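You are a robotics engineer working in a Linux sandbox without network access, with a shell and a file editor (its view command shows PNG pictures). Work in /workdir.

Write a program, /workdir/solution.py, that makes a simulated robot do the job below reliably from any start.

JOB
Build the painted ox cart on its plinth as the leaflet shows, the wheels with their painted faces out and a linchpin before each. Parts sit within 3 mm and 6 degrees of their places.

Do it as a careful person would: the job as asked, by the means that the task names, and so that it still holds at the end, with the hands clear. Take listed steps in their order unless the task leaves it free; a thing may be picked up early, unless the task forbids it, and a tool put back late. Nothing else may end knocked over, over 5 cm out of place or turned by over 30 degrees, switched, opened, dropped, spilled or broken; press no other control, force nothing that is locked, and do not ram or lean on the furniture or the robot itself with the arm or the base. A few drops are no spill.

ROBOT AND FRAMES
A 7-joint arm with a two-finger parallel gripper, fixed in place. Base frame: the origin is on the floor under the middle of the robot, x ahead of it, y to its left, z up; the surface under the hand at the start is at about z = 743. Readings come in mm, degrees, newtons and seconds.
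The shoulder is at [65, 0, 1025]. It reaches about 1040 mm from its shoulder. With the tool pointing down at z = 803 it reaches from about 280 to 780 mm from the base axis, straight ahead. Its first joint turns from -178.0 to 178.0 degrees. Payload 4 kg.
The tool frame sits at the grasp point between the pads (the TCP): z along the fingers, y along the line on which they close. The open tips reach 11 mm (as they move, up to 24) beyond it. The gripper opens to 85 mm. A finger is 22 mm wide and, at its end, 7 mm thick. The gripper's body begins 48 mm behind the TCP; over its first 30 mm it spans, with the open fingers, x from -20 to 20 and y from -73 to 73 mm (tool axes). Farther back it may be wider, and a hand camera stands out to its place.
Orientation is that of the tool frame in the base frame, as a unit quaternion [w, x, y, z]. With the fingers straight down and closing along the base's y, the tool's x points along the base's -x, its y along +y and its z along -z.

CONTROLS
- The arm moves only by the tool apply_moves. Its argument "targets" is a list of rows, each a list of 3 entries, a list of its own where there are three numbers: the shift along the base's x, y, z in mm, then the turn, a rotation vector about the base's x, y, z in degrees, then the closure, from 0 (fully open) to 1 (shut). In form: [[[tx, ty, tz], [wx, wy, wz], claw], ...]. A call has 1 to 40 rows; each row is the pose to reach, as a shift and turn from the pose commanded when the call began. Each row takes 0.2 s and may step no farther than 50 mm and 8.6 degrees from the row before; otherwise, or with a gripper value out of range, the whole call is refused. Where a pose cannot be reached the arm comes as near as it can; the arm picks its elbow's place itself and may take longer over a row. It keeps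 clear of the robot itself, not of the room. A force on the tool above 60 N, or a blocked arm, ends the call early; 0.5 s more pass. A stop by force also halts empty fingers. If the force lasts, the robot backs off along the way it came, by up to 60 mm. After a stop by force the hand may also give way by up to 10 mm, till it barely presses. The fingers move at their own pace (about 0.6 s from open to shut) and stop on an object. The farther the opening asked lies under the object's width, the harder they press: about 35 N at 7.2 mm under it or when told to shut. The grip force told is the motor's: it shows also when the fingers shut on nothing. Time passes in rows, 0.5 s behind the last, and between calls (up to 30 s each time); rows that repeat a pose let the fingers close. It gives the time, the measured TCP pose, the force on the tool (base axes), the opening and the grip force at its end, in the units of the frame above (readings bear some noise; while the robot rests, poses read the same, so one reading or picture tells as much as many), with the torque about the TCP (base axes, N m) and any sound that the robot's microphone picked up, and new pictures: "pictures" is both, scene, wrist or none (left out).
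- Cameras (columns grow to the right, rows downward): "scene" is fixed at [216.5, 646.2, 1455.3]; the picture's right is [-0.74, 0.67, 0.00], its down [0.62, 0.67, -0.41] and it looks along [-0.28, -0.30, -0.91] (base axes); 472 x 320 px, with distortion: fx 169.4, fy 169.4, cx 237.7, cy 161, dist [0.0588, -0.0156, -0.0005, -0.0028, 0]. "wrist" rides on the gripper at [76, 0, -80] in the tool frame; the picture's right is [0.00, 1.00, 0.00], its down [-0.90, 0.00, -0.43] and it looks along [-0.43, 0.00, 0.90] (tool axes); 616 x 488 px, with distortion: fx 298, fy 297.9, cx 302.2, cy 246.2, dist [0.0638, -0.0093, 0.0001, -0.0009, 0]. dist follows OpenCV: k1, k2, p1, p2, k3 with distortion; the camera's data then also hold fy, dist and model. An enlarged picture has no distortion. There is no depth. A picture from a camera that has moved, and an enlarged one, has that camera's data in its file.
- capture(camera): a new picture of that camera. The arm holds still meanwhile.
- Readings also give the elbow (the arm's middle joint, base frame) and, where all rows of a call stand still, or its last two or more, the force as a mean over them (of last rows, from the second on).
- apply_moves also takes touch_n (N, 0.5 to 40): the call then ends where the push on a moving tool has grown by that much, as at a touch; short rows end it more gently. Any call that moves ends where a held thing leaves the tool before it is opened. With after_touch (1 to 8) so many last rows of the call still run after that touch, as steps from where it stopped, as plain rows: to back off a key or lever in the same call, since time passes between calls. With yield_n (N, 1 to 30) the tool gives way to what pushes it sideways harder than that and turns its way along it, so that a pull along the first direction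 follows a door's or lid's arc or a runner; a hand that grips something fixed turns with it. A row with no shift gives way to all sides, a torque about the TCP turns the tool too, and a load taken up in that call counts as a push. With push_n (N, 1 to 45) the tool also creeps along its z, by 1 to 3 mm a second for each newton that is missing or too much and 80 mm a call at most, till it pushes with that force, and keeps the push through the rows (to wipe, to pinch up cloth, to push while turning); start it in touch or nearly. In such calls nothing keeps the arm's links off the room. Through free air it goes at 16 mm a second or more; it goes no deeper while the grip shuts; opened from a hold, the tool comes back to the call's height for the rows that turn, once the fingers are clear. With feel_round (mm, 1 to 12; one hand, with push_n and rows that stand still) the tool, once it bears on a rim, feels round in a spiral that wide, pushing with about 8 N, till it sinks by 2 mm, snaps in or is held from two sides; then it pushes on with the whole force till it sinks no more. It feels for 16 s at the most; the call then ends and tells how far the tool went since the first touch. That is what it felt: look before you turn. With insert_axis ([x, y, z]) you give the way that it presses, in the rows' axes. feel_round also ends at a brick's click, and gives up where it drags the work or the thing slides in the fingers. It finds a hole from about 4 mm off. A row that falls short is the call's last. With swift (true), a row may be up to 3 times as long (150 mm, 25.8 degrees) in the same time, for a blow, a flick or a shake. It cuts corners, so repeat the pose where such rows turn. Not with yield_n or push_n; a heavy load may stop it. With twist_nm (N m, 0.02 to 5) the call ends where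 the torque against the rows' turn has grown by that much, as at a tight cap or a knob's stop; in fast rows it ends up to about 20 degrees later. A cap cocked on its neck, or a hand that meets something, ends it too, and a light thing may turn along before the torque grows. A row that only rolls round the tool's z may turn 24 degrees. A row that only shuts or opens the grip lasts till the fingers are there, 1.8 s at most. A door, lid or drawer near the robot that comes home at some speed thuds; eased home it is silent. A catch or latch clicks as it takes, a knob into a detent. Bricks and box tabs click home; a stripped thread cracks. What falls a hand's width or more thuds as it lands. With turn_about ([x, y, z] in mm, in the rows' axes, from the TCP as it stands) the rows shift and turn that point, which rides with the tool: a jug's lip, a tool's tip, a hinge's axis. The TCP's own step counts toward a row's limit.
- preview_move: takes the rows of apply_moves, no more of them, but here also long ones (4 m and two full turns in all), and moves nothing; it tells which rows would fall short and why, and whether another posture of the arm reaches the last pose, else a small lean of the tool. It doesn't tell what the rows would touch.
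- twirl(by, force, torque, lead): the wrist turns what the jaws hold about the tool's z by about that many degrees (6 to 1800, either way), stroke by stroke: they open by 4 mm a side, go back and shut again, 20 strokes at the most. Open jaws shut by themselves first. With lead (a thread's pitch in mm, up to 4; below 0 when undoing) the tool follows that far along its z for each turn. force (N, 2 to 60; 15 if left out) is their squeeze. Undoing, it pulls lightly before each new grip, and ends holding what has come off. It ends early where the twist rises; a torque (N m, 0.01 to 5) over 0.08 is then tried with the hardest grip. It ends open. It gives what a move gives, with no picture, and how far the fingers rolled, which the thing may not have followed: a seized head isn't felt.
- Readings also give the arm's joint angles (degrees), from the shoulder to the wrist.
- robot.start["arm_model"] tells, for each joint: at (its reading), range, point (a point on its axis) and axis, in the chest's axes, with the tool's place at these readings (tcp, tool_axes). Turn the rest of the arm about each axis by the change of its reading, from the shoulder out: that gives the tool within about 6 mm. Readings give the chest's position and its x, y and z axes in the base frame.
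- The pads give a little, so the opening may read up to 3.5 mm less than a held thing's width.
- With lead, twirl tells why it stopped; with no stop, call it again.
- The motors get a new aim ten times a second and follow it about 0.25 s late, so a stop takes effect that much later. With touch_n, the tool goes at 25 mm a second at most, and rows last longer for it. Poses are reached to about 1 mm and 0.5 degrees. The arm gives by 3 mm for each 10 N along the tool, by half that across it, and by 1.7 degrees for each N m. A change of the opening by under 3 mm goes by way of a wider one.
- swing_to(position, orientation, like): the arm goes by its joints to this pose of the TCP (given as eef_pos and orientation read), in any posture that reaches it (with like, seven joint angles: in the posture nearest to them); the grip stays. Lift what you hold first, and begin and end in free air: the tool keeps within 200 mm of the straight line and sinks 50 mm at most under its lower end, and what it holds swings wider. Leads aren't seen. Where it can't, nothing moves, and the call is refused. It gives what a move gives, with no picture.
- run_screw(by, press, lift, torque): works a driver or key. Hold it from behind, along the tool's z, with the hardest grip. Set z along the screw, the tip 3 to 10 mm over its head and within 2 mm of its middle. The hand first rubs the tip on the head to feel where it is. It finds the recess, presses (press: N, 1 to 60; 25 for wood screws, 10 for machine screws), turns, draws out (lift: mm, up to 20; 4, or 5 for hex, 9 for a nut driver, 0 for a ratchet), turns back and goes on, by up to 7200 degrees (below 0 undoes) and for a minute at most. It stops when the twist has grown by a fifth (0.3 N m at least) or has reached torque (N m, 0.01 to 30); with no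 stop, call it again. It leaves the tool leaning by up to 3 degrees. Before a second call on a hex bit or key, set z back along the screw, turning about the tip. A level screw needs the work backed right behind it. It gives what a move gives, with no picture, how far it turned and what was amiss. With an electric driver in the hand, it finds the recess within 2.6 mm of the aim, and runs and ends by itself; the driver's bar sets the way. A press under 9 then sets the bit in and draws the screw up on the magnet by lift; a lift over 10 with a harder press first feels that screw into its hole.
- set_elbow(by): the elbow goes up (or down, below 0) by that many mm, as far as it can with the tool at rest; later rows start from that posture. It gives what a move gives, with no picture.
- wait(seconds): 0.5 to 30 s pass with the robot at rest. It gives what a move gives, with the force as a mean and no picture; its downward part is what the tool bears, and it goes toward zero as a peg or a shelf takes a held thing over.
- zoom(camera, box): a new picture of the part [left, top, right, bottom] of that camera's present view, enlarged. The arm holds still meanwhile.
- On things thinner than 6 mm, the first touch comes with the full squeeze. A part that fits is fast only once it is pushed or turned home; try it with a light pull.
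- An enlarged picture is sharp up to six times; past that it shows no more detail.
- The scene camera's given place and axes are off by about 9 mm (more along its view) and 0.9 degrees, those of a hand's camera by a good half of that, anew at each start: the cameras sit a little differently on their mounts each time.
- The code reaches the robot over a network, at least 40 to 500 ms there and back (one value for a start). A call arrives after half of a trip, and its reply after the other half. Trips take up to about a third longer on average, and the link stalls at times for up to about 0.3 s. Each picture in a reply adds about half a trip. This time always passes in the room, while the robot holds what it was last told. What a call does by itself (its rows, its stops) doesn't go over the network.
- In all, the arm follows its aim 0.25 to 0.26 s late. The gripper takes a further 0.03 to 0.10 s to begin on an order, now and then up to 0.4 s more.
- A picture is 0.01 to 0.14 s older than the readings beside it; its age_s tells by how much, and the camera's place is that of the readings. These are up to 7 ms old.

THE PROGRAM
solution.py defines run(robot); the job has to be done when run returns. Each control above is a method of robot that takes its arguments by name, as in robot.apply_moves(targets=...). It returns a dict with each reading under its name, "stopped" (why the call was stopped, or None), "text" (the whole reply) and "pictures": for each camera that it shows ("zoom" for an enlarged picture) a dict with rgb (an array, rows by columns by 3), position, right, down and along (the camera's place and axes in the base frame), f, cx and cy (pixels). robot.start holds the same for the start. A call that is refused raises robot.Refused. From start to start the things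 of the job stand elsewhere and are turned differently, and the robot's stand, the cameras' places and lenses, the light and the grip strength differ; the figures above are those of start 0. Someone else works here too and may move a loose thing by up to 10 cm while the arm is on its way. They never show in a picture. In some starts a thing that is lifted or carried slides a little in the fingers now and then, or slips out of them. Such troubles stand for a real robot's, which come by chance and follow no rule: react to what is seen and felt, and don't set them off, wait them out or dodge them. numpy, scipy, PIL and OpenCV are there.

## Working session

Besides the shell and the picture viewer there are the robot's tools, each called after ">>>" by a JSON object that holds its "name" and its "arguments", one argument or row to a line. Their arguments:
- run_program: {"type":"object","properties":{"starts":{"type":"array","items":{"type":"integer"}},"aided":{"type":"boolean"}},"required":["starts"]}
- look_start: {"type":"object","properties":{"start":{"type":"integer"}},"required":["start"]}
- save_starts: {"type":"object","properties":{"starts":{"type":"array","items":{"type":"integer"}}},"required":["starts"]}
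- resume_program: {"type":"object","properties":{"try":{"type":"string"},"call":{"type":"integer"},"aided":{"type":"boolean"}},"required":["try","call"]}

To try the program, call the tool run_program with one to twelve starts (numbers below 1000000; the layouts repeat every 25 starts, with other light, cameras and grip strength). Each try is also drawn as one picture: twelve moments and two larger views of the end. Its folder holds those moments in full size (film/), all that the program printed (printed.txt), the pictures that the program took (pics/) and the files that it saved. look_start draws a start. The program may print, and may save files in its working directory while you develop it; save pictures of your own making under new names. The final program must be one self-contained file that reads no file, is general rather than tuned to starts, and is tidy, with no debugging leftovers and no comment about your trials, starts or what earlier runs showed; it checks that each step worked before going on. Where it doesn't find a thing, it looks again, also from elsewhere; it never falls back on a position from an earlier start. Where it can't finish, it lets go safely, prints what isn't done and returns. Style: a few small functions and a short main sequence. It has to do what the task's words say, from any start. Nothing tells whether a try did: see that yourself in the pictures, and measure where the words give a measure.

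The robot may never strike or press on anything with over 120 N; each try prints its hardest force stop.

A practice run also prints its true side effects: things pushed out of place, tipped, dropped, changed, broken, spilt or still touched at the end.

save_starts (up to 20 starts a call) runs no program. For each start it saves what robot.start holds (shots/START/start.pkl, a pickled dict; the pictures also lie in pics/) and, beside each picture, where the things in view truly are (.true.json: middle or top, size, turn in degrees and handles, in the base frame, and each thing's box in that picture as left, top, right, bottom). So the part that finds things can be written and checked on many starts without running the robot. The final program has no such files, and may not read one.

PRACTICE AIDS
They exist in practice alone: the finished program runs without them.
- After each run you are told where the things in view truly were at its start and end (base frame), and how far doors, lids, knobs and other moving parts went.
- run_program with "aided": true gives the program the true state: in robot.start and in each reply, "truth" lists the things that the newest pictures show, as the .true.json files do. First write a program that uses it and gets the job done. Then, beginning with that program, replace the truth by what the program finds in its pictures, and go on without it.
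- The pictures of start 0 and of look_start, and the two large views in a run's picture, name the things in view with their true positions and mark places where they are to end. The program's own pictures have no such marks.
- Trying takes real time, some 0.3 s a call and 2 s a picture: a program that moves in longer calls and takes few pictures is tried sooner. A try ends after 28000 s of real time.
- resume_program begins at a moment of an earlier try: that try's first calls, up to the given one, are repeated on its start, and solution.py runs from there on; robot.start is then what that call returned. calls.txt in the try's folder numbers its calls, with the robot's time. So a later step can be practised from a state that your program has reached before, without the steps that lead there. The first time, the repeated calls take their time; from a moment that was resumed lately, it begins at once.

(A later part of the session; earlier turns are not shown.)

```bash
cd /workdir; cat src/70_build.py
```

```text
# ---------------------------------------------------------------- moving a part

def let_go(bench, opening, door, top):
    """Opens the fingers, slides them off through a door and rises over a height."""
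    arm = bench.arm
    arm.grip(opening)
    arm.probe(motion(door) @ arm.aim, 4, 8)
    arm.go(*bench.way_up(arm.aim, top + 30))


def feel_for_floor(arm, grip):
    """Sets the open fingers so that their tips, which reach farther as they shut, just meet the floor under a part."""
    growth = (tip_reach(grip.width) - tip_reach(grip.opening)) * -grip.tool[2, 2]
    touched = arm.probe(raised(grip.tool, -growth - 6), step=1, force=2.5)
    arm.go(raised(arm.aim, growth) if touched else raised(grip.tool, -1.5))


def grasp(bench, grip):
    """Comes down on a part, looking at it on the way, and shuts the fingers on it."""
    arm, part, views = bench.arm, grip.part, []
    top = highest([part])
    arm.grip(grip.opening)
    bench.travel(bench.overhead(motion(grip.door) @ grip.tool, bench.ceiling))
    bench.watch(part, views)
    bench.check_around(part, views[-1])
    arm.go(*bench.way_up(motion(grip.door) @ grip.tool, top + 8)[::-1])
    bench.watch(part, views)
    before = motion(grip.door) @ grip.tool
    arm.go(raised(before, max(arm.aim[2, 3] - before[2, 3] - 3, 0)))
    if not (arm.probe(before) or arm.probe(grip.tool)) or length((grip.tool - arm.pose)[:3, 3]) < 2.5:
        if grip.bite < 4.5:
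            feel_for_floor(arm, grip)
        arm.grip(0)
        if -4 < arm.width - grip.width < 6:
            return
    bench.doubt(bench.cart[0] if part in bench.cart else part)
    let_go(bench, grip.opening, grip.door, top)
    raise Setback(f"the fingers did not get hold of the {part.name}")


def stroke(bench, part, start, door, shift, pressing):
    """Shifts a part with the shut fingers: they push it from behind, or press on it and draw it along."""
    arm, before = bench.arm, motion(door) @ start
    note("stroke", part.name, start, door, shift, pressing)
    arm.grip(0)
    bench.travel(bench.overhead(before, bench.ceiling))
    arm.go(bench.way_up(before, bench.ceiling)[0], raised(before, max(highest([part]) - lowest(bench.load(before)), 0)))
    touched = arm.probe(before, force=2) or arm.probe(raised(start, -7 * pressing), 1.5, 2)
    if not pressing:
        arm.go(raised(arm.aim, touched * 1.5))
        arm.probe(motion(shift) @ arm.aim, 5, 6)
    elif touched:
        arm.move(motion(shift) @ arm.aim, 3, push_n=3, insert_axis=[0, 0, -1])
    part.pose = motion((arm.pose - start)[:3, 3] * [1, 1, 0]) @ part.pose
    bench.doubt(part)
    arm.move(motion([0, 0, 2] - 3 * unit(shift)) @ arm.aim)
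    let_go(bench, 0, door, highest([part]))


def is_hung(part, seat):
    """Tells whether a part that goes home sideways has begun to do so."""
    gap, _ = seat.offset(part.pose)
    return abs(seat.way[2]) < 0.5 and gap < seat.depth and seat.holds(part, gap, 12)


def fetch(bench, grip, targets):
    """Takes a part in the fingers and, unless it hangs on its way to the first target already, lifts it."""
    arm, part = bench.arm, grip.part
    grasp(bench, grip)
    anchor = motion(put(inv(arm.pose) @ grip.tool, [0, 0, 0]) * [1, 0, 1]) @ inv(grip.hold)
    tip = turn_between(anchor, inv(arm.pose) @ part.pose)
    bench.take_out(part)
    bench.held = Held(grip, anchor, SKEWED if length(tip) > 2 else GRIPPED, targets)
    if not is_hung(part, targets[0]):
        arm.go(motion(grip.lift) @ arm.aim, step=4)
        if length(tip) > 2:
            arm.go(*bench.way_up(arm.aim, TABLE + 50))
            bench.held.track(bench.look(), bench.things, [np.r_[0, 0, 0, tip * share] for share in (0.5, 1)])


def line_up(bench, seat, out, aside=(0, 0, 0)):
    """Brings the held part to a distance before its seat; backs off a little if it touches something on the way."""
    arm, in_hand = bench.arm, bench.held.at
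    tool = motion(aside) @ seat.pose(out) @ inv(in_hand)
    if length(turn_between(arm.pose, tool)) < 0.6:
        tool = arm.shifted_to(tool, put(in_hand, seat.leads[0]))
    if arm.probe(tool, force=5):
        arm.go(motion(-3 * seat.way) @ arm.aim)


def carry(bench, seat):
    """Brings the held part before a seat, looking at both on the way."""
    arm, held, views = bench.arm, bench.held, []
    top = highest(bench.group_of(seat.host)) if seat.host else TABLE + 30
    near = seat.pose(seat.depth + 12) @ inv(held.at)
    aside = near[:3, 1] * [1, 1, 0] * np.sign(near[:3, 1] @ (arm.shoulder - near[:3, 3])) * 70
    stands = [bench.overhead(motion(aside * share) @ near, top + 25) for share in (1, -1, 0)]
    bench.travel(next((stand for stand in stands if bench.is_clear([stand], 10)), stands[-1]))
    bench.watch(seat.host, views)
    arm.go(*bench.way_up(seat.pose(seat.depth + 12) @ inv(held.at), top + 20)[::-1])
    for out in (12, 5):
        line_up(bench, seat, seat.depth + out)
        bench.watch(seat.host, views)


def insert(bench, seat):
    """Feeds the held part home. Where it catches, the hand looks, then feels for the way in or lines it up again."""
    arm, held, aside = bench.arm, bench.held, np.zeros(3)

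    def feed(out, **options):
        return arm.probe(motion((seat.offset(bench.held_pose)[0] - out) * seat.way) @ arm.aim, **options)

    def look():
        bench.watch(seat.host, [])
        return seat.offset(bench.held_pose)

    for _ in range(7):
        line_up(bench, seat, np.clip(seat.offset(bench.held_pose)[0], 0, seat.depth + 0.5) + 2.5, aside)
        touched = feed(-9, step=1.3, force=3)
        gap, miss = caught_at, caught_miss = seat.offset(bench.held_pose)
        if gap > seat.near or not touched:
            caught_at, _ = gap, miss = look()
            if touched and gap > seat.depth + 10:
                break
            if touched and gap > seat.near and length(miss - caught_miss) < 1.5:
                arm.feel_for_hole(seat.way)
                gap, miss = look()
        note("gap", caught_at, gap, inv(seat.pose()) @ bench.held_pose, held.slid, touched)
        if touched and gap < seat.near and length(miss) < 3.5:
            return
        if length(miss) >= 3.5 and gap < seat.depth:
            feed(seat.depth + 3, force=15)
        aside = -miss * (gap < caught_at - 2 and length(miss) < 3)
    feed(seat.depth + 15, force=15)
    if seat.host:
        bench.doubt(bench.group_of(seat.host)[0])
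    raise Setback(f"the {held.part.name} does not go home")


def is_seated(bench, part, seat, views):
    """Fits a part to the pictures, from the seat and from its last pose; tells whether they show it on the seat."""
    found = []
    for start, handicap in ((seat.pose(), 0), (part.pose, 0.03)):
        part.pose = start
        found.append((fit([Body([part], SETTLING)], views, bench.things, (4, 2, 1)) - handicap, part.pose))
    quality, at = max(found, key=lambda entry: entry[0])
    part.pose = rolled_up(part.name, at)
    note("confirm", quality, inv(seat.pose()) @ at, part.name)
    return quality > 0.5 and seat.holds(part) and (part.name != "wheel" or faces_right(part, views, bench.things))


def confirm(bench, part, seat):
    """Looks at a doubted part from three sides, and clears the doubt if it is on the seat."""
    views = [bench.look(), *bench.close_views(part.middle, (50, -50), 0, 230)]
    if seat.host and not bench.track(bench.group_of(seat.host), views[:]):
        bench.miss(bench.group_of(seat.host)[0])
    if is_seated(bench, part, seat, views):
        del bench.doubted[part]


def deliver(bench, targets):
    """Takes the held part to the best of the targets, sets it there and lets go."""
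    held = bench.held
    choices = (choose_seat(bench, held.part.name, inv(at), held.width, targets) for at in (held.at, held.planned))
    _, seat, opening, door = next((choice for choice in choices if choice[1]), [None] * 4)
    if not seat:
        raise Setback(f"there is no place for the {held.part.name} as it is held")
    held.places.append(seat.pose())
    if not is_hung(Thing(held.part.name, bench.held_pose), seat):
        carry(bench, seat)
    insert(bench, seat)
    bench.release(bench.held_pose)
    let_go(bench, opening, door, highest([held.part]))
    confirm(bench, held.part, seat)


def set_down(bench):
    """Lowers the held part on a free spot of the table, however it is held, and lets go."""
    arm, held, spot = bench.arm, bench.held, bench.free_spot()
    tool = motion(turn=[0, 0, heading(spot - arm.shoulder) - heading(arm.aim[:3, 3] - arm.shoulder)]) @ arm.aim
    tool = motion(spot - put(tool @ held.at, held.part.shape.middle)) @ tool
    bench.travel(raised(tool, bench.table.height + 40 - lowest(bench.load(tool))))
    arm.probe(raised(arm.aim, -65), step=2, force=3)
    bench.release(bench.held_pose)
    let_go(bench, min(held.width + 20, 85), -40 * arm.aim[:3, 2], highest([held.part]))


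# ---------------------------------------------------------------- building

def slide_plinth(bench, shifts):
    """Slides the plinth by a post, the axle or the pole, by the first of the shifts that there is room for."""
    arm, cart = bench.arm, bench.cart
    others = [MAST, *bench.besides(cart)]
    ways = ((choose_grip(bench, cart[:3], limit=15, shift=shift), shift) for shift in shifts
            if all(clearance(Thing(thing.name, motion(shift * share) @ thing.pose), others) > 3
                   for thing in cart for share in (0.3, 0.65, 1)))
    grip, shift = next((way for way in ways if way[0]), (None, None))
    if not grip:
        return
    note("slide", grip.part.name, grip.tool, shift, bench.drawn)
    grasp(bench, grip)
    gripped_at = arm.pose
    arm.move(motion(shift + 3 * unit(shift)) @ arm.aim, step=4)
    shift = (arm.pose - gripped_at)[:3, 3] * [1, 1, 0]
    for thing in cart:
        thing.pose = motion(shift) @ thing.pose
    bench.drawn += shift
    arm.move(arm.pose)
    let_go(bench, grip.opening, grip.door, highest(cart))
    bench.watch(cart[0], [])


def bring_into_reach(bench, name, seats):
    """Draws the plinth nearer if a seat is too far out."""
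    if not within_reach(bench.arm, name, seats):
        inward = unit((bench.arm.shoulder - seats[0].pose()[:3, 3]) * [1, 1, 0])
        shifts = (put(pose(rz=turn), size * inward) for size in range(10, 200, 10) for turn in (0, 20, -20, 40, -40))
        slide_plinth(bench, (shift for shift in shifts if within_reach(bench.arm, name, seats, shift - 6 * inward)))


def put_back(bench):
    """Slides a plinth that was drawn into reach back to near its old place."""
    if length(bench.drawn) > 30:
        bench.clear_doubts()
        slide_plinth(bench, [-bench.drawn * share for share in np.arange(1, 0, -0.1)])


def plan(bench, parts, seats):
    """A grip on one of the parts (or None), and where that may be taken: to the seats, or to a rest for a new grip."""
    if grip := choose_grip(bench, parts, seats, 10.5):
        return grip, seats
    targets = seats + detours_for(bench, parts[0].name, seats)
    return choose_grip(bench, parts, targets), targets


def take_up(bench, name, seats):
    """Fetches a loose part, one that has strayed first. If no grip is found or grips fail, it is shifted first."""
    parts = bench.strayed(name)[:1] or bench.loose(name)
    grip, targets = plan(bench, parts, seats)
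    if (not grip or len(bench.fumbles) > 1) and (way := choose_stroke(bench, parts[0])):
        bench.fumbles.clear()
        stroke(bench, parts[0], *way)
    elif grip:
        note("plan", name, grip.cost, grip.tool, "lean", lean_of(grip.tool), grip.width, grip.opening, grip.slant, len(targets) - len(seats))
        bench.fumbles.append(grip.tool)
        fetch(bench, grip, targets)
        bench.fumbles.clear()
    else:
        bench.doubt(parts[0])
        raise Setback(f"there is no grip on the {name}")


def work_on(bench, step):
    """Takes a step of the leaflet one stage further."""
    name, seats = STEPS[step][0], seats_for(bench, *STEPS[step])
    if not bench.held:
        bring_into_reach(bench, name, seats)
        take_up(bench, name, seats)
    elif bench.held.setbacks < 4:
        deliver(bench, bench.held.targets if bench.held.setbacks < 2 else detours_for(bench, name, seats))
    else:
        set_down(bench)


def undone(bench):
    return [step for step in range(len(STEPS)) if step not in bench.mounted.values()]


def advance(bench):
    """Finds what is not known, then works on the next step; of like ones, the farthest comes first.

    A step is done once a part has been seen on its seat.
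    """
    if not bench.table:
        bench.survey()
    bench.clear_doubts()
    name = STEPS[undone(bench)[0]][0]
    seats = {step: seats_for(bench, *STEPS[step])[0] for step in undone(bench) if STEPS[step][0] == name}
    for step, part in itertools.product(seats, bench.loose(name)):
        if seats[step].holds(part):
            return bench.mount(part, step, seats[step].frame @ seats[step].at)
    work_on(bench, max(seats, key=lambda step: length(seats[step].pose()[:3, 3] - bench.arm.shoulder)))


def attempt(bench, action):
    """Does an action and takes note of a setback. A part that was lost is sought under the hand first."""
    try:
        action(bench)
    except (Setback, bench.arm.robot.Refused) as setback:
        print(f"Setback: {setback}.")
        if bench.held and (isinstance(setback, Slip) or bench.arm.width < 1.2):
            fallen = Thing(bench.held.part.name, bench.held_pose)
            note("DROPPED", fallen.name, fallen.pose)
            bench.release(raised(fallen.pose, bench.table.height - lowest([fallen])))
        elif bench.held:
            bench.held.setbacks += 1


def build(bench):
    """Goes on till every step is done, or many attempts in a row have brought no new one."""
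    most = idle = 0
    while undone(bench) and idle < 24:
        attempt(bench, advance)
        most, idle = max(most, len(bench.mounted)), 0 if len(bench.mounted) > most else idle + 1


def inspect(bench):
    """Looks at the finished cart from all round; a part that is not seen on its seat is looked at from near."""
    views = bench.close_views(put(bench.cart[0].pose, [0, -40, 110]), (90, 30, -30, -90), 0, 290)
    if not (views and bench.track(bench.cart, views[:])):
        bench.miss(bench.cart[0])
    for part, step in list(bench.mounted.items()):
        seat = seats_for(bench, *STEPS[step])[0]
        if step >= UNCOVERED and not is_seated(bench, part, seat, views):
            part.pose = seat.pose()
            bench.doubt(part)
            confirm(bench, part, seat)


def retire(bench):
    """Sets down what is still held, and lifts the hand clear of everything."""
    if bench.held:
        set_down(bench)
    bench.arm.go(*bench.way_up(bench.arm.aim, bench.ceiling + 80))


def run(robot):
    bench = Bench(robot)
    build(bench)
    if not undone(bench):
        attempt(bench, inspect)
        build(bench)
    for action in (put_back, put_back, retire):
        attempt(bench, action)
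    missing = [STEPS[step][0] for step in undone(bench)]
    print(f"Not done: {', '.join(missing)}." if missing else "The ox cart is built.")
```

```bash
cd /workdir; cat src/10_geom.py src/20_shapes.py src/40_arm.py
```

```text
"""Builds the painted ox cart on its plinth, in the order of the leaflet.

Every thing on the table has a model made of convex solids. The models are found in the wrist
camera's pictures by colour and fitted to the edges; the same models keep the hand clear of things.
Lengths are in mm, angles in degrees, and poses are 4 x 4 matrices.
"""
import itertools
from functools import cached_property, lru_cache, partial

import cv2
import numpy as np
from scipy.spatial import ConvexHull, cKDTree
from scipy.spatial.transform import Rotation


# ---------------------------------------------------------------- poses

def pose(x=0.0, y=0.0, z=0.0, rx=0.0, ry=0.0, rz=0.0):
    out = np.eye(4)
    out[:3, :3] = Rotation.from_euler("xyz", [rx, ry, rz], degrees=True).as_matrix()
    out[:3, 3] = x, y, z
    return out


def pose_of(position, axes):
    out = np.eye(4)
    out[:3, :3], out[:3, 3] = Rotation.from_matrix(axes).as_matrix(), position
    return out


def motion(shift=(0, 0, 0), turn=(0, 0, 0), about=(0, 0, 0)):
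    """A turn (rotation vector) about a point, then a shift."""
    out = np.eye(4)
    out[:3, :3] = cv2.Rodrigues(np.radians(turn))[0]
    out[:3, 3] = np.add(shift, about) - out[:3, :3] @ about
    return out


def inv(m):
    return np.linalg.inv(m)


def put(m, points):
    return np.asarray(points, float) @ m[:3, :3].T + m[:3, 3]


def turn_between(a, b):
    """The rotation vector, in base axes, that turns pose a into pose b."""
    return Rotation.from_matrix(b[:3, :3] @ a[:3, :3].T).as_rotvec(degrees=True)


def raised(tool, by):
    return motion([0, 0, by]) @ tool


def part_way(a, b, share):
    return motion((b - a)[:3, 3] * share, turn_between(a, b) * share, a[:3, 3]) @ a


def between(a, b, count):
    return [part_way(a, b, share) for share in np.linspace(0, 1, count)]


def length(v):
    return np.linalg.norm(v, axis=-1)


def unit(v):
    return v / np.maximum(length(v), 1e-9)[..., None]


def heading(v):
    return np.degrees(np.arctan2(v[1], v[0]))


def wrap(angle):
    return (angle + 180) % 360 - 180


# ---------------------------------------------------------------- models

PAINTS = dict(table=(92, 125, 122), brown=(95, 58, 46), wood=(185, 133, 100), red=(188, 60, 52),
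              green=(58, 112, 73), orange=(182, 85, 40), rack=(165, 85, 38), sack=(170, 135, 90),
              yellow=(220, 170, 50), brass=(135, 100, 35), blue=(39, 53, 90), tyre=(61, 55, 56),
              hole=(35, 18, 14), white=(185, 172, 170), hand=(35, 35, 38), motley=(150, 120, 90),
              flower=(150, 120, 90))
PAINT = {name: i for i, name in enumerate(PAINTS)}
PATTERNS = {PAINT["motley"], PAINT["flower"]}


class Shape:
    """A union of convex solids, each given as (paint, corner points)."""

    def __init__(self, *solids):
        planes, edges, self.faces = [], [], []
        for paint, corners in solids:
            hull = ConvexHull(corners)
            planes.append(np.unique(hull.equations.round(5), axis=0))
            normal = hull.equations[:, :3]
            self.faces += zip(hull.points[hull.simplices], normal, itertools.repeat(PAINT[paint]))
            for i, side in np.argwhere(hull.neighbors > np.arange(len(normal))[:, None]):
                j = hull.neighbors[i, side]
                if normal[i] @ normal[j] < 0.9999 and PAINT[paint] not in PATTERNS:
                    a, b = hull.points[np.delete(hull.simplices[i], side)]
                    count = int(length(b - a) / 1.5) + 1
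                    along = a + (np.arange(count)[:, None] + 0.5) / count * (b - a)
                    edges.append(np.c_[along, np.tile(np.r_[unit(b - a), normal[i], normal[j], PAINT[paint]],
                                                      (count, 1))])
        self.planes = np.vstack(planes)
        self.first = np.cumsum([0] + [len(p) for p in planes[:-1]])
        self.paints = np.array([PAINT[paint] for paint, _ in solids])
        edges = np.vstack(edges)
        self.points, self.along, self.normal_a, self.normal_b = np.split(edges[:, :12], 4, axis=1)
        self.edge_paints = edges[:, 12].astype(int)
        self.corners = np.vstack([corners for _, corners in solids])
        self.low, self.high = self.corners.min(0), self.corners.max(0)
        self.middle, self.radius = (self.low + self.high) / 2, length(self.high - self.low) / 2
        self.sparse = self.points[np.unique(self.points // 5, axis=0, return_index=True)[1]]

    def hit(self, origins, rays):
        """How far along each ray the shape is met (inf if not), and the paint there."""
        gap = -(origins @ self.planes[:, :3].T + self.planes[:, 3])
        rate = rays @ self.planes[:, :3].T + 1e-9
        reach = gap / rate
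        enter = np.maximum.reduceat(np.where(rate < 0, reach, -np.inf), self.first, axis=1)
        leave = np.minimum.reduceat(np.where(rate > 0, reach, np.inf), self.first, axis=1)
        enter[(enter > leave) | (enter < 0)] = np.inf
        return enter.min(1), self.paints[enter.argmin(1)]

    def heights(self, points):
        """How far each point is from the shape (below 0 inside)."""
        return np.maximum.reduceat(points @ self.planes[:, :3].T + self.planes[:, 3], self.first, axis=1).min(1)

    def distance(self, points, limit):
        """The least distance of these points from the shape, up to limit."""
        near = ((points > self.low - limit) & (points < self.high + limit)).all(1)
        return self.heights(points[near]).min(initial=limit)

    @cached_property
    def skin(self):
        """Points strewn evenly over the outside, about the middle: their places, normals and paints."""
        triangles, normals, paints = map(np.array, zip(*self.faces))
        area = length(np.cross(triangles[:, 1] - triangles[:, 0], triangles[:, 2] - triangles[:, 0]))
        face = np.searchsorted(np.cumsum(area) / area.sum(), (np.arange(6000) + 0.5) / 6000)
        points = np.einsum("ij,ijk->ik", np.random.default_rng(0).dirichlet([1, 1, 1], 6000), triangles[face])
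        outer = np.flatnonzero(self.heights(points + 0.02 * normals[face]) > 0)
        outer = outer[np.linspace(0, len(outer) - 1, 240).astype(int)]
        return np.float32(points[outer] - self.middle), np.float32(normals[face[outer]]), paints[face[outer]]


def box(xs, ys, zs):
    return np.array(list(itertools.product(xs, ys, zs)), float)


def bar(x, y, zs, at=(0, 0)):
    return box((at[0] - x, at[0] + x), (at[1] - y, at[1] + y), zs)


def rod(profile, at=pose(), sides=20):
    """A solid of revolution about z from (z, radius) pairs."""
    angle = (np.arange(sides) + 0.5) * 2 * np.pi / sides
    return put(at, [(r * np.cos(a), r * np.sin(a), z) for z, r in profile for a in angle])


def plate(outline, half):
    """An outline in x and z, drawn out to both sides along y."""
    return np.array([(x, y, z) for x, z in outline for y in (-half, half)], float)


def mirrored(*solids):
    return [(paint, corners * [side, 1, 1]) for paint, corners in solids for side in (1, -1)]


def hole(radius, *at, **turn):
    return "hole", rod([(-0.05, radius), (0.05, radius)], pose(*at, **turn))


def slot(x, y, z, at=(0, 0)):
    return "hole", bar(x, y, (z - 0.05, z + 0.05), at)


def peg(x, y, foot, top):
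    return "wood", rod([(foot, 3), (top - 3, 3), (top, 1.5)], pose(x, y))


def board(half, flowers):
    arch = [((half - 6) * t, 50 + 11.5 * np.cos(t * np.pi / 2)) for t in np.linspace(-1, 1, 13)]
    stripes = [(paint, bar(half, 2.5, zs)) for paint, zs in (("blue", (0, 4)), ("white", (4, 8)), ("orange", (8, 50)))]
    return Shape(*stripes, ("orange", plate(arch, 2.5)),
                 *[("flower", rod([(-2.55, r), (2.55, r)], pose(x, 0, 30.5, rx=90), 10)) for x, r in flowers])


FOUR = [(1, 1), (1, -1), (-1, 1), (-1, -1)]
SHAPES = {
    # The plinth's frame is the cart's: on the table under the axle, x along the axle, y to the rear.
    "plinth": Shape(("brown", box((-87.2, 87.2), (-234.2, 79.2), (4, 18))), ("brown", bar(40, 10, (0, 67))),
                    ("brown", bar(8, 8, (0, 87), (0, -210))),
                    peg(-30, 0, 67, 113), peg(30, 0, 67, 113), peg(0, -210, 87, 123)),
    "axle": Shape(("green", bar(58, 10, (0, 20))),
                  *mirrored(("green", box((8.6, 58), (-10, 10), (0, 34))), hole(3.5, 30, 0, 34),
                            ("wood", rod([(58, 6.5), (93, 6.5), (96, 4.5)], pose(z=10, ry=90))),
                            hole(2.8, 84, 0, 16.45))),
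    "pole": Shape(("red", bar(8, 147.5, (0, 14))), hole(3.5, 0, -127.5, 14), hole(3.5, 0, -127.5, 0)),
    "bed": Shape(("orange", bar(56, 80, (0, 16))), *mirrored(hole(3.5, 30, 0, 16)),
                 *[slot(5, 5, 16, (45 * i, 69 * j)) for i, j in FOUR],
                 *[("sack", np.vstack([bar(20 - a, 24.5 - b, zs, (0, y)) for a, b, zs in
                                       ((0, 5, (16, 45)), (5, 0, (16, 45)), (5, 5, (16, 50)))]))
                   for y in (-25, 25)]),
    # The wheel's x is its axis, from the plain face to the painted one.
    "wheel": Shape(("tyre", rod([(0, 55), (12, 55)], pose(ry=90), 48)),
                   ("orange", rod([(-0.05, 53.7), (12.05, 53.7)], pose(ry=90), 48)),
                   ("motley", rod([(12, 50), (12.1, 50)], pose(ry=90))),
                   ("blue", rod([(12, 14), (18, 12)], pose(ry=90))),
                   ("blue", rod([(-0.1, 8), (0, 8)], pose(ry=90)))),
    "linchpin": Shape(("yellow", rod([(0, 5.9), (18.5, 5.9), (20, 4.7)])),
                      ("brass", rod([(-17.7, 0.9), (-15.5, 2.1), (0, 2.1)]))),
    "stake": Shape(("blue", bar(4.5, 4.5, (0, 60))), ("wood", bar(4.5, 4.5, (-14, 0))),
                   ("yellow", rod([(60, 2.5), (63, 4.4), (69, 1.6)], sides=10)),
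                   *[("blue", np.vstack([bar(3, 3, (0, 55), (6 * i, 6 * j)), bar(1.4, 1.4, (59,), (6 * i, 6 * j))]))
                     for i, j in FOUR]),
    "long board": board(63.6, [(0, 19), (39, 12), (-39, 12)]),
    "short board": board(39.8, [(0, 19)]),
    "yoke": Shape(("yellow", bar(8.6, 8, (6, 22))), hole(3.5, 0, 0, 22), *mirrored(
        ("yellow", plate([(8.6, 0), (20, 0), (25, 8), (25, 23), (8.6, 22)], 8)),
        ("yellow", plate([(25, 8), (42, 12), (42, 24.2), (25, 23)], 8)),
        ("yellow", plate([(42, 12), (57, 8), (57, 21), (42, 24.2)], 8)),
        ("yellow", plate([(57, 8), (62, 0), (72, 0), (73.8, 14), (72, 18), (57, 21)], 8)))),
    "wheel rest": Shape(("rack", bar(29.5, 54.5, (0, 24))), slot(7, 40, 24)),
    "stake rack": Shape(("rack", bar(72, 48, (0, 25))), hole(3.3, 48, 24, 25), hole(3.3, 48, -24, 25),
                        *[slot(6, 6, 25, (24 * i - 24, 24 * j)) for i, j in FOUR]),
    "board rack": Shape(("rack", bar(78, 85, (0, 17))), *[slot(67.3, 3.3, 17, (0, y)) for y in (-66, -22, 22, 66)]),
    "tin": Shape(("red", rod([(0, 37.5), (34, 37.5)], sides=32))),
    "leaflet": Shape(("white", plate([(0, 0), (150, 0), (150, 258)], 211))),
    "mast": Shape(("hand", rod([(740, 35), (1600, 35)], pose(-60, 155), 8))),
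}

# What stands together on the table at the start, the one at the bottom first.
WHEEL_IN_REST = [("wheel rest", pose()), ("wheel", pose(-6, 0, 61))]
BOARD_SLOTS = [("short board" if y < 0 else "long board", pose(0, y, 5)) for y in (-66, -22, 22, 66)]
STAKE_SOCKETS = [("stake", pose(24 * i - 24, 24 * j, 25)) for i, j in FOUR]
KITS = [[("plinth", pose())], [("axle", pose())], [("pole", pose())], [("bed", pose())], [("yoke", pose())],
        [("board rack", pose()), *BOARD_SLOTS], [("stake rack", pose()), *STAKE_SOCKETS],
        WHEEL_IN_REST, WHEEL_IN_REST, [("tin", pose())], [("leaflet", pose())]]
SMALL_KITS = [[("linchpin", pose(z=5.9, ry=90))]] * 2


def tip_reach(width):
    """How far the finger tips reach beyond the TCP at this opening."""
    return np.sqrt(57 ** 2 - (width / 2 - 5.5) ** 2) - 32.7


@lru_cache(None)
def hand_shape(width):
    """The gripper, and with some margin its camera and the wrist, in the tool's frame."""
    y, tip = width / 2, tip_reach(width)
    finger = [box((-11, 11), (y, y + 7.5), (tip - 38, tip)), box((-10, 10), (y + 7, y + 13), (tip - 44, tip - 6)),
              np.vstack([box((-19, 19), (y, y + 12), (tip - 43,)), box((-19, 19), (6, 22), (-82,))]),
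              np.vstack([box((-14, 14), (y + 3, y + 14), (tip - 38,)), box((-14, 14), (y + 28,), (tip - 48,)),
                         box((-14, 14), (20, 61 + width / 7), (-64 - width / 5, -75 - width / 5))])]
    body = [bar(20, 20, (-105, -48)), bar(20, 43, (-105, -66)), rod([(-240, 43), (-98, 43)], sides=10),
            rod([(-360, 60), (-250, 60), (-230, 43)], sides=10), box((-60, -30), (-26, 26), (-126, -79)),
            box((30, 81), (-52, 52), (-168, -133)), box((30, 70), (-12, 12), (-130, -100)),
            plate([(56, -91), (87, -76), (103, -107), (71, -122)], 19)]
    return Shape(*[("hand", c * [1, side, 1]) for c in finger for side in (1, -1)], *[("hand", c) for c in body])


class Thing:
    def __init__(self, name, at, shape=None):
        self.name, self.pose, self.shape = name, at, shape or SHAPES[name]

    @property
    def middle(self):
        return put(self.pose, self.shape.middle)


def clearance(a, others, limit=12.0):
    """The gap between a thing and the nearest of the others, up to limit."""
    for b in others:
        if length(a.middle - b.middle) < a.shape.radius + b.shape.radius + limit:
            a_in_b = inv(b.pose) @ a.pose
            limit = min(b.shape.distance(put(a_in_b, a.shape.sparse), limit),
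                        a.shape.distance(put(inv(a_in_b), b.shape.sparse), limit))
    return limit


def lowest(things):
    return min(put(thing.pose, thing.shape.corners)[:, 2].min() for thing in things)


def highest(things):
    return max(put(thing.pose, thing.shape.corners)[:, 2].max() for thing in things)


# ---------------------------------------------------------------- the arm

class Setback(Exception):
    """A step did not go as planned."""


class Slip(Setback):
    """What was held has left the fingers."""


@lru_cache(4096)
def facing_down(yaw, pitch=0.0):
    """The tool's axes with its x toward yaw; a pitch swings the fingers toward that side."""
    return pose(rz=yaw) @ pose(rx=180) @ pose(ry=pitch)


class Arm:
    """The robot's controls in terms of poses, and a model of the arm with its elbow up."""

    def __init__(self, robot):
        self.robot, self.reading, self.closure = robot, robot.start, 0.0
        self.aim, model = self.pose, robot.start["arm_model"]
        points = np.array(model["point"])
        self.shoulder = np.r_[points[0, :2], points[1, 2]] + robot.start["chest position"]
        self.links = length(np.array([points[3] - points[1], points[5] - points[3], model["tcp"] - points[5]]))
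        self.limits = np.array(model["range"], float) + [8, -8]
        self.limits[3] = 19, self.limits[3, 1] + 4

    @property
    def pose(self):
        turn = Rotation.from_quat(np.roll(self.reading["orientation"], -1))
        return pose_of(self.reading["eef_pos"], turn.as_matrix())

    @property
    def width(self):
        return self.reading["gripper_width"]

    def joints(self, tool):
        upper, fore, hand = self.links
        wrist = tool[:3, 3] - hand * tool[:3, 2] - self.shoulder
        bend = np.arccos(np.clip((wrist @ wrist - upper ** 2 - fore ** 2) / (2 * upper * fore), -1, 1))
        lean = np.arctan2(length(wrist[:2]), wrist[2]) - np.arctan2(fore * np.sin(bend), upper + fore * np.cos(bend))
        rest = (pose(ry=np.degrees(lean + bend), rz=heading(wrist)).T @ tool)[:3, :3]
        roll = wrap(2 * heading(rest[:2, 2])) / 2
        rest = pose(rz=-roll)[:3, :3] @ rest
        return np.array([heading(wrist), np.degrees(lean), 0, np.degrees(bend), -roll,
                         heading(rest[[2, 0], 2]), wrap(heading(rest[1, [1, 0]] * [-1, 1]))])

    def tool_at(self, joints):
        at = pose(*self.shoulder)
        for roll, bend, link in zip(joints[0:6:2] * [1, -1, -1], joints[1::2], self.links):
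            at = at @ pose(ry=bend, rz=roll) @ pose(z=link)
        return at @ pose(rz=180 - joints[6])

    def reaches(self, tool):
        joints, wrist = self.joints(tool), put(tool, [0, 0, -self.links[2]]) - self.shoulder
        return ((joints > self.limits[:, 0]) & (joints < self.limits[:, 1])).all() and length(wrist[:2]) > 200

    def call(self, control, aim, **arguments):
        """Runs a control that is to end at the pose aim; tells why it stopped early, if it did."""
        self.reading = getattr(self.robot, control)(**arguments)
        stop, line = self.reading["stopped"], (aim - self.aim)[:3, 3]
        strayed = length((aim - self.pose)[:3, 3]) > 15 or length(turn_between(aim, self.pose)) > 5
        if stop and "row's line" in stop:
            aim = part_way(self.aim, aim, np.clip(line @ (self.pose - self.aim)[:3, 3] / (line @ line + 1e-9), 0, 1))
        elif stop or strayed or "push_n" in arguments:
            aim = self.pose
        self.aim = aim
        if stop and "left the tool" in stop:
            raise Slip("a part slipped out of the fingers")
        return stop

    def follow(self, tools, **options):
        rows = [[(tool - self.aim)[:3, 3].tolist(), turn_between(self.aim, tool).tolist(), self.closure]
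                for tool in tools]
        return self.call("apply_moves", tools[-1], targets=rows, **options)

    def move(self, tool, step=20.0, **options):
        """Goes straight to a pose in rows of about step mm; tells why it stopped early, if it did."""
        count = max(length((tool - self.aim)[:3, 3]) / step, length(turn_between(self.aim, tool)) / 5)
        return self.follow(between(self.aim, tool, min(int(count) + 2, 41))[1:], **options) if count > 0.01 else None

    def go(self, *tools, step=20.0):
        """Goes straight from pose to pose through free air."""
        for tool in tools:
            if self.move(tool, step):
                raise Setback(f"a move was stopped: {self.reading['stopped']}")

    def probe(self, tool, step=3.0, force=4.0):
        """Goes slowly toward a pose; tells whether it touched something first."""
        return bool(self.move(tool, step, touch_n=force))

    def feel_for_hole(self, way):
        """Pushes lightly one way and feels round until what is held sinks in."""
        self.follow([self.aim] * 2, push_n=2.5, feel_round=3, insert_axis=way.tolist())

    def swing(self, tool):
        """Goes to a pose by the joints, in legs that stay near their chords; in rows where a swing is refused."""
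        start, end = np.array(self.reading["joint angles"]), self.joints(tool)
        stops = np.linspace(start, end, int(length((end - start) * [1, 0.7, 0.7, 0.7, 0.6, 0.6, 0.4]) / 70) + 2)
        for first, last in zip(stops, stops[1:]):
            via = self.tool_at(last)
            turn = np.roll(Rotation.from_matrix(via[:3, :3]).as_quat(), 1)
            try:
                self.call("swing_to", via, position=via[:3, 3].tolist(), orientation=turn.tolist(), like=last.tolist())
            except self.robot.Refused:
                path = [self.tool_at(joints) for joints in np.linspace(first, last, 40)]
                self.follow(path if length(last - first) > 60 else path[1::2])
            if self.reading["stopped"]:
                raise Setback(f"a swing was stopped: {self.reading['stopped']}")

    def grip(self, width):
        closure = float(np.clip(1 - width / 85, 0, 1))
        if closure != self.closure:
            self.closure = closure
            self.follow([self.aim] * 2)

    def shifted_to(self, tool, point):
        """The aim that, with no turn, brings a point of the tool's frame where it would be at a pose."""
        return pose_of(put(tool, point) - self.pose[:3, :3] @ point, self.aim[:3, :3])
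```

```bash
cd /workdir; cat src/50_bench.py; cat dev/overlay.py
```

```text
# ---------------------------------------------------------------- the bench

TABLE = 743.5
CAMERA = pose_of([77, 0, -82], np.c_[[0, 1, 0], [-0.9023, 0, -0.431], [-0.431, 0, 0.9023]])
MAST = Thing("mast", pose())

# How far things may shift and turn in a fit.
SLIDING = [5, 5, 0, 0, 0, 3]
SEATED = [0.5, 0.5, 0, 0, 0, 0.7]
SETTLING = [1.5, 1.5, 1.5, 1, 1, 2]
GRIPPED = [0.8, 0.4, 0.8, 0.7, 3, 0.7]
SKEWED = [3, 1.5, 3, 4, 4, 1.5]


def aimed(point, yaw, pitch, distance):
    """The tool's pose that has the camera look at a point from a distance."""
    camera = facing_down(yaw, pitch) @ CAMERA
    camera[:3, 3] = point - distance * camera[:3, 2]
    return camera @ inv(CAMERA)


class Held:
    """A part in the fingers: where it sat in the tool's frame when they shut, and how it has slid since."""

    def __init__(self, grip, anchor, play, targets):
        self.part, self.width, self.planned = grip.part, grip.width, inv(grip.hold)
        self.anchor, self.play, self.at, self.slid = anchor, np.array(play), anchor, np.zeros(6)
        self.targets, self.places, self.setbacks = targets, [grip.part.pose], 0

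    def track(self, view, scene, guesses=()):
        """Fits the part to a picture: as it was gripped, slid down between the pads, and as otherwise guessed."""
        tool, rider = view.riders[0].pose, view.riders[1]
        downward = tool @ pose(z=tip_reach(self.width) - 6, ry=heading(-tool[2, [2, 0]]))
        sideways, _, down, _, pivot, _ = np.eye(6)

        def attempt(slid, handicap, loose=6):
            rider.pose = tool @ self.anchor
            body = Body([rider], self.play + loose * down, downward)
            body.move(slid)
            quality = fit([body], [view], scene, (4, 2, 1, 0.7))
            return quality - handicap - max(-body.moved[2] - 1, 0) / 15, body.moved, inv(tool) @ rider.pose

        results = [attempt(self.slid * (1 - down), 0.03 * (self.slid[2] > 3), 0)]
        results += [attempt(guess, 0.02) for guess in (self.slid, *guesses)]
        results += [attempt(self.slid + by * down, 0.04 + by / 200) for by in (5, 10, 15, 21)]
        if max(quality for quality, *_ in results) < 0.5:
            jolts = [7 * sideways, 12 * pivot, 24 * pivot]
            results += [attempt(self.slid + side * jolt, 0.2) for jolt in jolts for side in (1, -1)]
        quality, slid, at = max(results, key=lambda result: result[0])
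        if quality > 0.3:
            self.slid, self.at = slid, at
        rider.pose = tool @ self.at


class Bench:
    """What is known of the things: they stand in groups that slide as one. The plinth's group is the cart."""

    def __init__(self, robot):
        self.arm, self.lens, self.rng = Arm(robot), Lens(), np.random.default_rng(0)
        self.table, self.groups = None, []
        self.held, self.doubted, self.mounted, self.drawn = None, {}, {}, np.zeros(3)
        self.strays, self.fumbles = set(), []  # Parts that have left their places; the latest grips that failed.

    @property
    def things(self):
        return [thing for group in self.groups for thing in group]

    @property
    def cart(self):
        return next(group for group in self.groups if group[0].name == "plinth")

    @property
    def held_pose(self):
        return self.arm.pose @ self.held.at

    def group_of(self, thing):
        return next(group for group in self.groups if thing in group)

    def besides(self, things):
        return [thing for thing in self.things if thing not in things]

    def loose(self, name):
        return [thing for thing in self.besides(self.cart) if thing.name == name]

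    def strayed(self, name):
        return [part for part in self.loose(name) if part in self.strays]

    def take_out(self, part):
        self.mounted.pop(part, None)
        self.groups = [[thing for thing in group if thing is not part] for group in self.groups if group != [part]]

    def mount(self, part, step, at):
        """Counts a part to the cart, and a step as done."""
        self.take_out(part)
        self.cart.append(part)
        self.mounted[part], part.pose = step, at

    def doubt(self, thing, places=()):
        """Notes that a thing has to be found again; a part may have left its group, perhaps for one of the places."""
        if thing.name in PARTS:
            self.take_out(thing)
            self.groups.append([thing])
            self.strays.add(thing)
        self.doubted[thing] = list(places)

    def release(self, at):
        """Notes that the held part has left the hand, perhaps for this pose."""
        held, self.held = self.held, None
        held.part.pose = at
        self.doubt(held.part, held.places)

    def free_spot(self):
        """A spot on the table at a handy distance that is far from the things and from the table's edge."""
        spots = self.table.spots
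        taken = np.vstack([put(thing.pose, thing.shape.sparse)[:, :2] for thing in [MAST, *self.things]])
        room = np.minimum(cKDTree(taken).query(spots[:, :2])[0], self.table.margin(spots))
        far = np.abs(length((spots - self.arm.shoulder)[:, :2]) - 520)
        return spots[np.argmax(np.minimum(room, 180) - far ** 2 / 600)]

    def load(self, tool):
        """The hand and what it holds, with the tool at a pose."""
        hand = Thing("hand", tool, hand_shape(max(round(self.arm.width), 0)))
        return [hand, Thing(self.held.part.name, tool @ self.held.at)] if self.held else [hand]

    def look(self):
        if self.held and self.arm.width < 1.2:
            raise Slip("the fingers are empty")
        return View(self.arm.robot.capture(camera="wrist")["pictures"]["wrist"], self.lens, self.load(self.arm.pose))

    # Moving about.

    @property
    def ceiling(self):
        """A height over everything on the table but the leaflet."""
        things = [thing for thing in self.things if thing.name != "leaflet"]
        return (highest(things) if things else TABLE + 150) + (70 if self.doubted else 20)

    def overhead(self, tool, height):
        """The pose above this one where nothing of the load is under a height, moved into reach if need be."""
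        tool = raised(tool, max(height - lowest(self.load(tool)), 0))
        outward = unit((tool[:3, 3] - self.arm.shoulder) * [1, 1, 0])
        shifted = (motion(outward * by) @ tool for size in range(0, 200, 10) for by in (-size, size))
        return next(filter(self.arm.reaches, shifted), tool)

    def way_up(self, tool, height):
        """Two poses that take the load over a height: straight up as far as the arm reaches, then the rest."""
        top = self.overhead(tool, height)
        straight = (raised(tool, by) for by in np.arange(top[2, 3] - tool[2, 3], 0, -10))
        return next(filter(self.arm.reaches, straight), tool), top

    def is_clear(self, tools, gap):
        return all(clearance(rider, [MAST, *self.things], gap) >= gap for tool in tools for rider in self.load(tool))

    def travel(self, goal):
        """Goes to a pose over the tops of the things on the table."""
        arm, ceiling = self.arm, self.ceiling
        for extra in (0, 20, 45, 80, 130, 200, 290, 400):
            (bend, up), (drop, over) = self.way_up(arm.aim, ceiling + extra), self.way_up(goal, ceiling + extra)
            swept = [arm.tool_at(joints) for joints in np.linspace(arm.joints(up), arm.joints(over), 14)]
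            if (min(lowest(self.load(tool)) for tool in swept) > ceiling - 5 and self.is_clear(swept[1:-1], 15)
                    and self.is_clear(between(bend, up, 4)[1:] + between(over, drop, 4) + between(drop, goal, 5), 2)):
                arm.go(bend, up)
                arm.swing(over)
                return arm.go(drop, goal)
        raise Setback("there is no clear way for the hand")

    def views_from(self, tools):
        views = []
        if not self.held and self.arm.closure:
            self.arm.go(*self.way_up(self.arm.aim, self.ceiling))
            self.arm.grip(85)
        for tool in filter(self.arm.reaches, tools):
            try:
                self.travel(tool)
                views.append(self.look())
            except Slip:
                raise
            except Setback as setback:
                print(f"A view is left out: {setback}.")
        return views

    # Finding things.

    def wide_views(self, azimuths=(78, 50, 22, -6, -34), radius=560):
        spots = [put(pose(*self.arm.shoulder[:2], rz=azimuth), [radius, 0, TABLE]) for azimuth in azimuths]
        return self.views_from([aimed(spot, azimuth, 25.5, 490) for spot, azimuth in zip(spots, azimuths)])

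    def close_views(self, point, yaws, pitch, distance):
        """Views of a point from some sides; the tool's pitch is changed where the arm would not reach."""
        azimuth, tools = heading(point - self.arm.shoulder), []
        for yaw in yaws:
            stances = (aimed(point, azimuth + yaw * share, pitch + more, distance)
                       for share, more in itertools.product((1, 0.6), (0, 15, -15, 30, -30, 45)))
            tools += itertools.islice(filter(self.arm.reaches, stances), 1)
        return self.views_from(tools)

    def telling_views(self, part):
        """Near views of a part from four quarters, in each from where the most of it shows."""
        points, normals, _ = part.shape.skin
        points, normals = put(part.pose, points + part.shape.middle), normals @ part.pose[:3, :3].T
        azimuth, others, tools = heading(part.middle - self.arm.shoulder), self.besides([part]), []

        def shown(tool):
            eye = (tool @ CAMERA)[:3, 3]
            unhidden = cast(others, eye, unit(points - eye))[0] > length(points - eye) - 2
            return unhidden @ np.maximum((normals * unit(eye - points)).sum(1), 0)

        for yaws in np.arange(-150, 151, 20).reshape(4, 4):
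            stances = (aimed(part.middle, azimuth + yaw, pitch, 250) for yaw in yaws for pitch in (-15, -5, 10, 25, 40))
            free = [tool for tool in stances if self.arm.reaches(tool) and self.is_clear([tool], 15)]
            tools += sorted(free, key=shown)[-1:]
        return self.views_from(tools)

    def find_kits(self, views):
        """Places every kit anew; gives the names of those that were not seen."""
        self.groups, missing = [], []
        for kits in (KITS, SMALL_KITS):
            overview = Overview(views, (420, 150), 700, TABLE, self.things)
            for kit in kits:
                rating, things = search(kit, overview, self.things)
                if rating > 0.25:
                    self.groups.append(things)
                elif kit[0][0] != "tin":
                    missing.append(kit[0][0])
        return missing

    def calibrate(self, views, slacks):
        bodies = [Body(group, [5, 5, 1, 0, 0, 2]) for group in self.groups if group[0].name not in ("tin", "leaflet")]
        fit(bodies, views, self.things, slacks, mount_play=1.0)

    def survey(self):
        """Finds everything on the table, and learns how the camera sits on its mount."""
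        views = self.wide_views()
        self.lens.balance(views)
        self.find_kits(views)
        if any(group[0].name == "plinth" for group in self.groups):
            point = self.cart[0].middle - [0, 0, 27]
            views += self.close_views(point, (90, 0, -90), 0, 270) + self.close_views(point, (-90,), 45, 280)
        self.calibrate(views, (14, 8, 4, 2, 1))
        if self.find_kits(views):
            views += self.wide_views((-20, 8, 36, 64, 88), 450)
            if missing := self.find_kits(views):
                raise Setback(f"these were not found: {', '.join(missing)}")
        self.calibrate(views, (3, 1.5, 1))
        self.table = Table(views, [group[0] for group in self.groups if group[0].name not in ("tin", "leaflet")])
        for group in self.groups:
            self.settle(group, views)

    def settle(self, group, views):
        """Sets a group that was just found on the table's top, and a wheel in its rest the right way round."""
        sink = motion([0, 0, self.table.height - lowest(group)])
        for thing in group:
            thing.pose = sink @ thing.pose
        if group[-1].name == "wheel":
            self.check_faces(group[-1], views + self.close_views(group[-1].middle, (60, -60), -10, 280))

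    def check_faces(self, wheel, views):
        if not faces_right(wheel, views, self.things):
            wheel.pose = wheel.pose @ pose(12, rz=180)

    def find_group(self, group):
        """Searches for a group round its last place, then on the whole table."""
        kit, others = [(thing.name, inv(group[0].pose) @ thing.pose) for thing in group], self.besides(group)
        around, rating = np.r_[group[0].middle[:2], self.table.height], 0
        if views := self.close_views(around, (0, 50), 20, 400):
            rating, found = search(kit, Overview(views, around, 280, around[2], others), others)
        if rating < 0.4:
            views += self.wide_views()
            rating, found = search(kit, Overview(views, (420, 150), 700, around[2], others), others)
        if rating < 0.3:
            raise Setback(f"the {group[0].name} was not found")
        for thing, twin in zip(group, found):
            thing.pose = twin.pose
        self.settle(group, views)

    def find_part(self, part, places):
        """Searches for a part round its last place, then more widely and from lower down, and checks it from near."""
        around, known, views = np.r_[part.middle[:2], self.table.height + 30], self.besides([part]), []
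        last = part.pose
        for enough, more_views in ((0.58, partial(self.close_views, around, (100, 35, -35, -100), -5, 330)),
                                   (0.48, self.wide_views),
                                   (0.36, partial(self.close_views, around, (45, 135, -135, -45), -25, 380))):
            views += more_views()
            rating, part.pose = locate(part.name, views, known, self.table, last, places) if views else (0, last)
            if rating > 0.3 and (near := self.telling_views(part)):
                rating, part.pose = locate(part.name, near, known, self.table, part.pose, places)
                if rating > enough:
                    return self.check_faces(part, near) if part.name == "wheel" else None
            part.pose = last
        raise Setback(f"the {part.name} was not found")

    def clear_doubts(self):
        """Finds the doubted things again, the parts last."""
        for thing in sorted(self.doubted, key=lambda thing: thing.name in PARTS):
            print(f"Looking for the {thing.name}.")
            if thing.name in PARTS:
                self.find_part(thing, self.doubted[thing])
            else:
                self.find_group(self.group_of(thing))
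            del self.doubted[thing]

    def trial_fit(self, group, view):
        """A body of copies of a group's things, fitted to a picture; if they fit badly, from farther off too."""
        trials = []
        for slacks in ((6, 3, 1.5, 0.7), (24, 12, 6, 3, 1.5, 0.7)):
            trials.append(Body([Thing(thing.name, thing.pose) for thing in group], np.multiply(SLIDING, slacks[0] / 6)))
            if fit(trials[-1:], [view], self.besides(group) + trials[-1].things, slacks) > 0.75:
                break
        return trials[-1] if trials[-1].quality > trials[0].quality + 0.08 and trials[-1].seen > 80 else trials[0]

    def track(self, group, views):
        """Fits a group to the pictures; tells whether the last of them has it there, or shows too little of it."""
        trial = self.trial_fit(group, views[-1])
        if trial.quality < 0.35:
            return trial.seen < 20
        change = trial.things[0].pose @ inv(group[0].pose)
        if length(trial.moved[:2]) > 1.5:
            del views[:-1]
        for thing in group:
            thing.pose = change @ thing.pose
        if views[1:]:
            fit([Body(group, SLIDING)], views, self.things, (2, 1))
        return True

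    def watch(self, thing, views):
        """Adds a picture to the views, and fits what is held and a thing with its group to it."""
        views.append(self.look())
        if self.held:
            self.held.track(views[-1], self.things)
        if thing:
            group = self.group_of(thing)
            if not self.track(group, views):
                self.miss(group[0])
            if thing is not group[0]:
                body = Body([thing], SEATED)
                quality = fit([body], views[-2:], self.things, (1.5, 1, 0.7))
                if quality < 0.25 and body.seen > 30 and thing not in self.mounted:
                    self.miss(thing)

    def check_around(self, thing, view):
        """Makes sure that the groups near a thing are still there."""
        for group in self.groups:
            if thing not in group and group[0].name != "leaflet" and clearance(thing, group, 150) < 150:
                trial = self.trial_fit(group, view)
                if trial.quality < 0.25 and trial.seen > 50 or length(trial.moved[:2]) > 8:
                    self.miss(group[0])

    def miss(self, thing):
        self.doubt(thing)
        raise Setback(f"the {thing.name} is not where it was")




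# ======== development overlay ========
import pickle, time, os, traceback, warnings
warnings.simplefilter("ignore")
np.set_printoptions(suppress=True, precision=2, linewidth=200)
_LOG = open("log.txt", "w"); _REC = []; _S = dict(n=0, bench=None, calls=0)
def desc(M):
    return '[%.1f %.1f %.1f | %.1f %.1f %.1f]' % (*M[:3, 3], *Rotation.from_matrix(M[:3, :3]).as_euler('xyz', degrees=True))
def _fmt(x):
    if isinstance(x, np.ndarray) and x.shape == (4, 4): return desc(x)
    if isinstance(x, (float, np.floating)): return '%.2f' % x
    return str(x)
def note(*a):
    b = _S['bench']
    _LOG.write('%6.1f c%-3d %s\n' % (b.arm.reading['time'] if b else 0, _S['calls'], ' '.join(map(_fmt, a)))); _LOG.flush()
_print = print
def print(*a):
    note('PRINT', *a)
    if str(a[0]).startswith(('Not done', 'The ox')): _print(*a)
_init = Bench.__init__
def _binit(self, robot):
    _init(self, robot); _S['bench'] = self
Bench.__init__ = _binit
_call = Arm.call
def _c(self, control, aim, **k):
    try: r = _call(self, control, aim, **k)
    except self.robot.Refused as e:
        note('   REFUSED', control, str(e)[:150], aim, np.round(k.get('like', []))); raise
    finally: _S['calls'] += 1
    ex = {a: b for a, b in k.items() if a not in ('targets', 'position', 'orientation', 'like')}
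    t = k.get('targets')
    note('   .', control[:5], (len(t), np.round(t[-1][0], 1).tolist(), round(t[-1][2], 2)) if t else '', ex or '', self.pose, 'e', (self.pose - aim)[:3, 3].round(1), 'w%.1f' % self.width,
         'F', self.reading.get('ft_force'), (r or '')[:75])
    if (r and 'as much as was asked' not in r) or 'feel_round' in k or 'sound' in self.reading['text'] or 'thud' in self.reading['text']: note('     TEXT', self.reading['text'].replace('\n', ' / ')[:700])
    return r
Arm.call = _c
_look = Bench.look
def _l(self):
    cap = self.arm.robot.capture; got = {}
    class R:
        def __getattr__(s, n): return getattr(rob, n)
        def capture(s, **k):
            got.update(cap(**k)); return got
    rob = self.arm.robot; self.arm.robot = R()
    try: v = _look(self)
    finally: self.arm.robot = rob; _S['calls'] += 1
    _S['n'] += 1; v.n = _S['n']; v.truth = got.get('truth')
    pic = dict(got['pictures']['wrist']); pic['rgb'] = cv2.imencode('.jpg', pic['rgb'], [1, 97, cv2.IMWRITE_JPEG_SAMPLING_FACTOR, cv2.IMWRITE_JPEG_SAMPLING_FACTOR_444])[1]
    _REC.append(dict(n=v.n, pic=pic, tool=self.arm.pose, width=self.arm.width, truth=v.truth, mount=self.lens.mount, gains=self.lens.gains, call=_S['calls'],
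                     groups=[[(t.name, t.pose) for t in g] for g in self.groups], held=self.held and self.held.part.name, in_hand=self.held and self.held.at, anchor=self.held and self.held.anchor, fits=[], doubted=[t.name for t in self.doubted]))
    note('  look', v.n, list(got) if v.n == 1 else '')
    return v
Bench.look = _l
_fit = fit
def fit(bodies, views, scene, *a, **k):
    q = _fit(bodies, views, scene, *a, **k)
    if len(bodies) < 3 and hasattr(views[-1], 'n') and not _S.get('search'):
        for b in bodies:
            note('     fit', [v.n for v in views], b.things[0].name, len(b.things), 'q', b.quality, 'n', b.seen, b.moved)
            _REC[views[-1].n - 1]['fits'].append(([(t.name, t.pose) for t in b.things], b.quality))
    elif len(bodies) > 3:
        note('mount', views[0].lens.mount, views[0].lens.gains, ' '.join('%s %.2f z%.1f;' % (b.things[0].name, b.quality, b.things[0].pose[2, 3] - TABLE) for b in bodies))
    return q
_search = search
def search(kit, *a, **k):
    _S['search'] = 1; r = _search(kit, *a, **k); _S['search'] = 0; note('   search', kit[0][0], r[0], r[1][0].pose if r[1] else ''); return r
TN = {'yoke': 'ox yoke', 'stake': 'grooved stake', 'long board': 'long cart board', 'short board': 'short cart board', 'wheel': 'cart wheel', 'axle': 'cart axle', 'pole': 'cart pole', 'linchpin': 'linchpin', 'bed': 'cart bed'}
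def terr(v, thing):
    t = getattr(v, 'truth', None)
    if not t: return ''
    c = [x for x in (t['things'] if isinstance(t, dict) else t) if x['name'] == TN.get(thing.name)]
    if not c: return 'T?'
    x = min(c, key=lambda x: length(thing.middle - x['centre'])); return 'Terr %s tilt %d' % ((thing.middle - x['centre']).round(1), x['tilt'])
_locate = locate
def locate(name, views, *a):
    _S['search'] = 1; t0 = time.process_time(); r = _locate(name, views, *a); _S['search'] = 0
    _REC[views[-1].n - 1]['fits'].append(([(name, r[1])], r[0]))
    note('locate', name, [v.n for v in views], r[0], r[1], terr(views[-1], Thing(name, r[1])), 't%.0f' % (time.process_time() - t0)); return r
_track = Held.track
def _t(self, view, *a):
    _S['search'] = 1; _track(self, view, *a); _S['search'] = 0
    _REC[view.n - 1]['fits'].append(([(self.part.name, view.riders[1].pose)], 1))
    note('  held', view.n, self.part.name, self.slid.round(1), terr(view, view.riders[1]))
Held.track = _t
_run = run
def run(robot):
    t0 = time.process_time()
    try: _run(robot)
    except Exception:
        note(traceback.format_exc()); _print(traceback.format_exc()[-400:])
    finally:
        note('cpu', time.process_time() - t0); pickle.dump(_REC, open('rec.pkl', 'wb'))
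```

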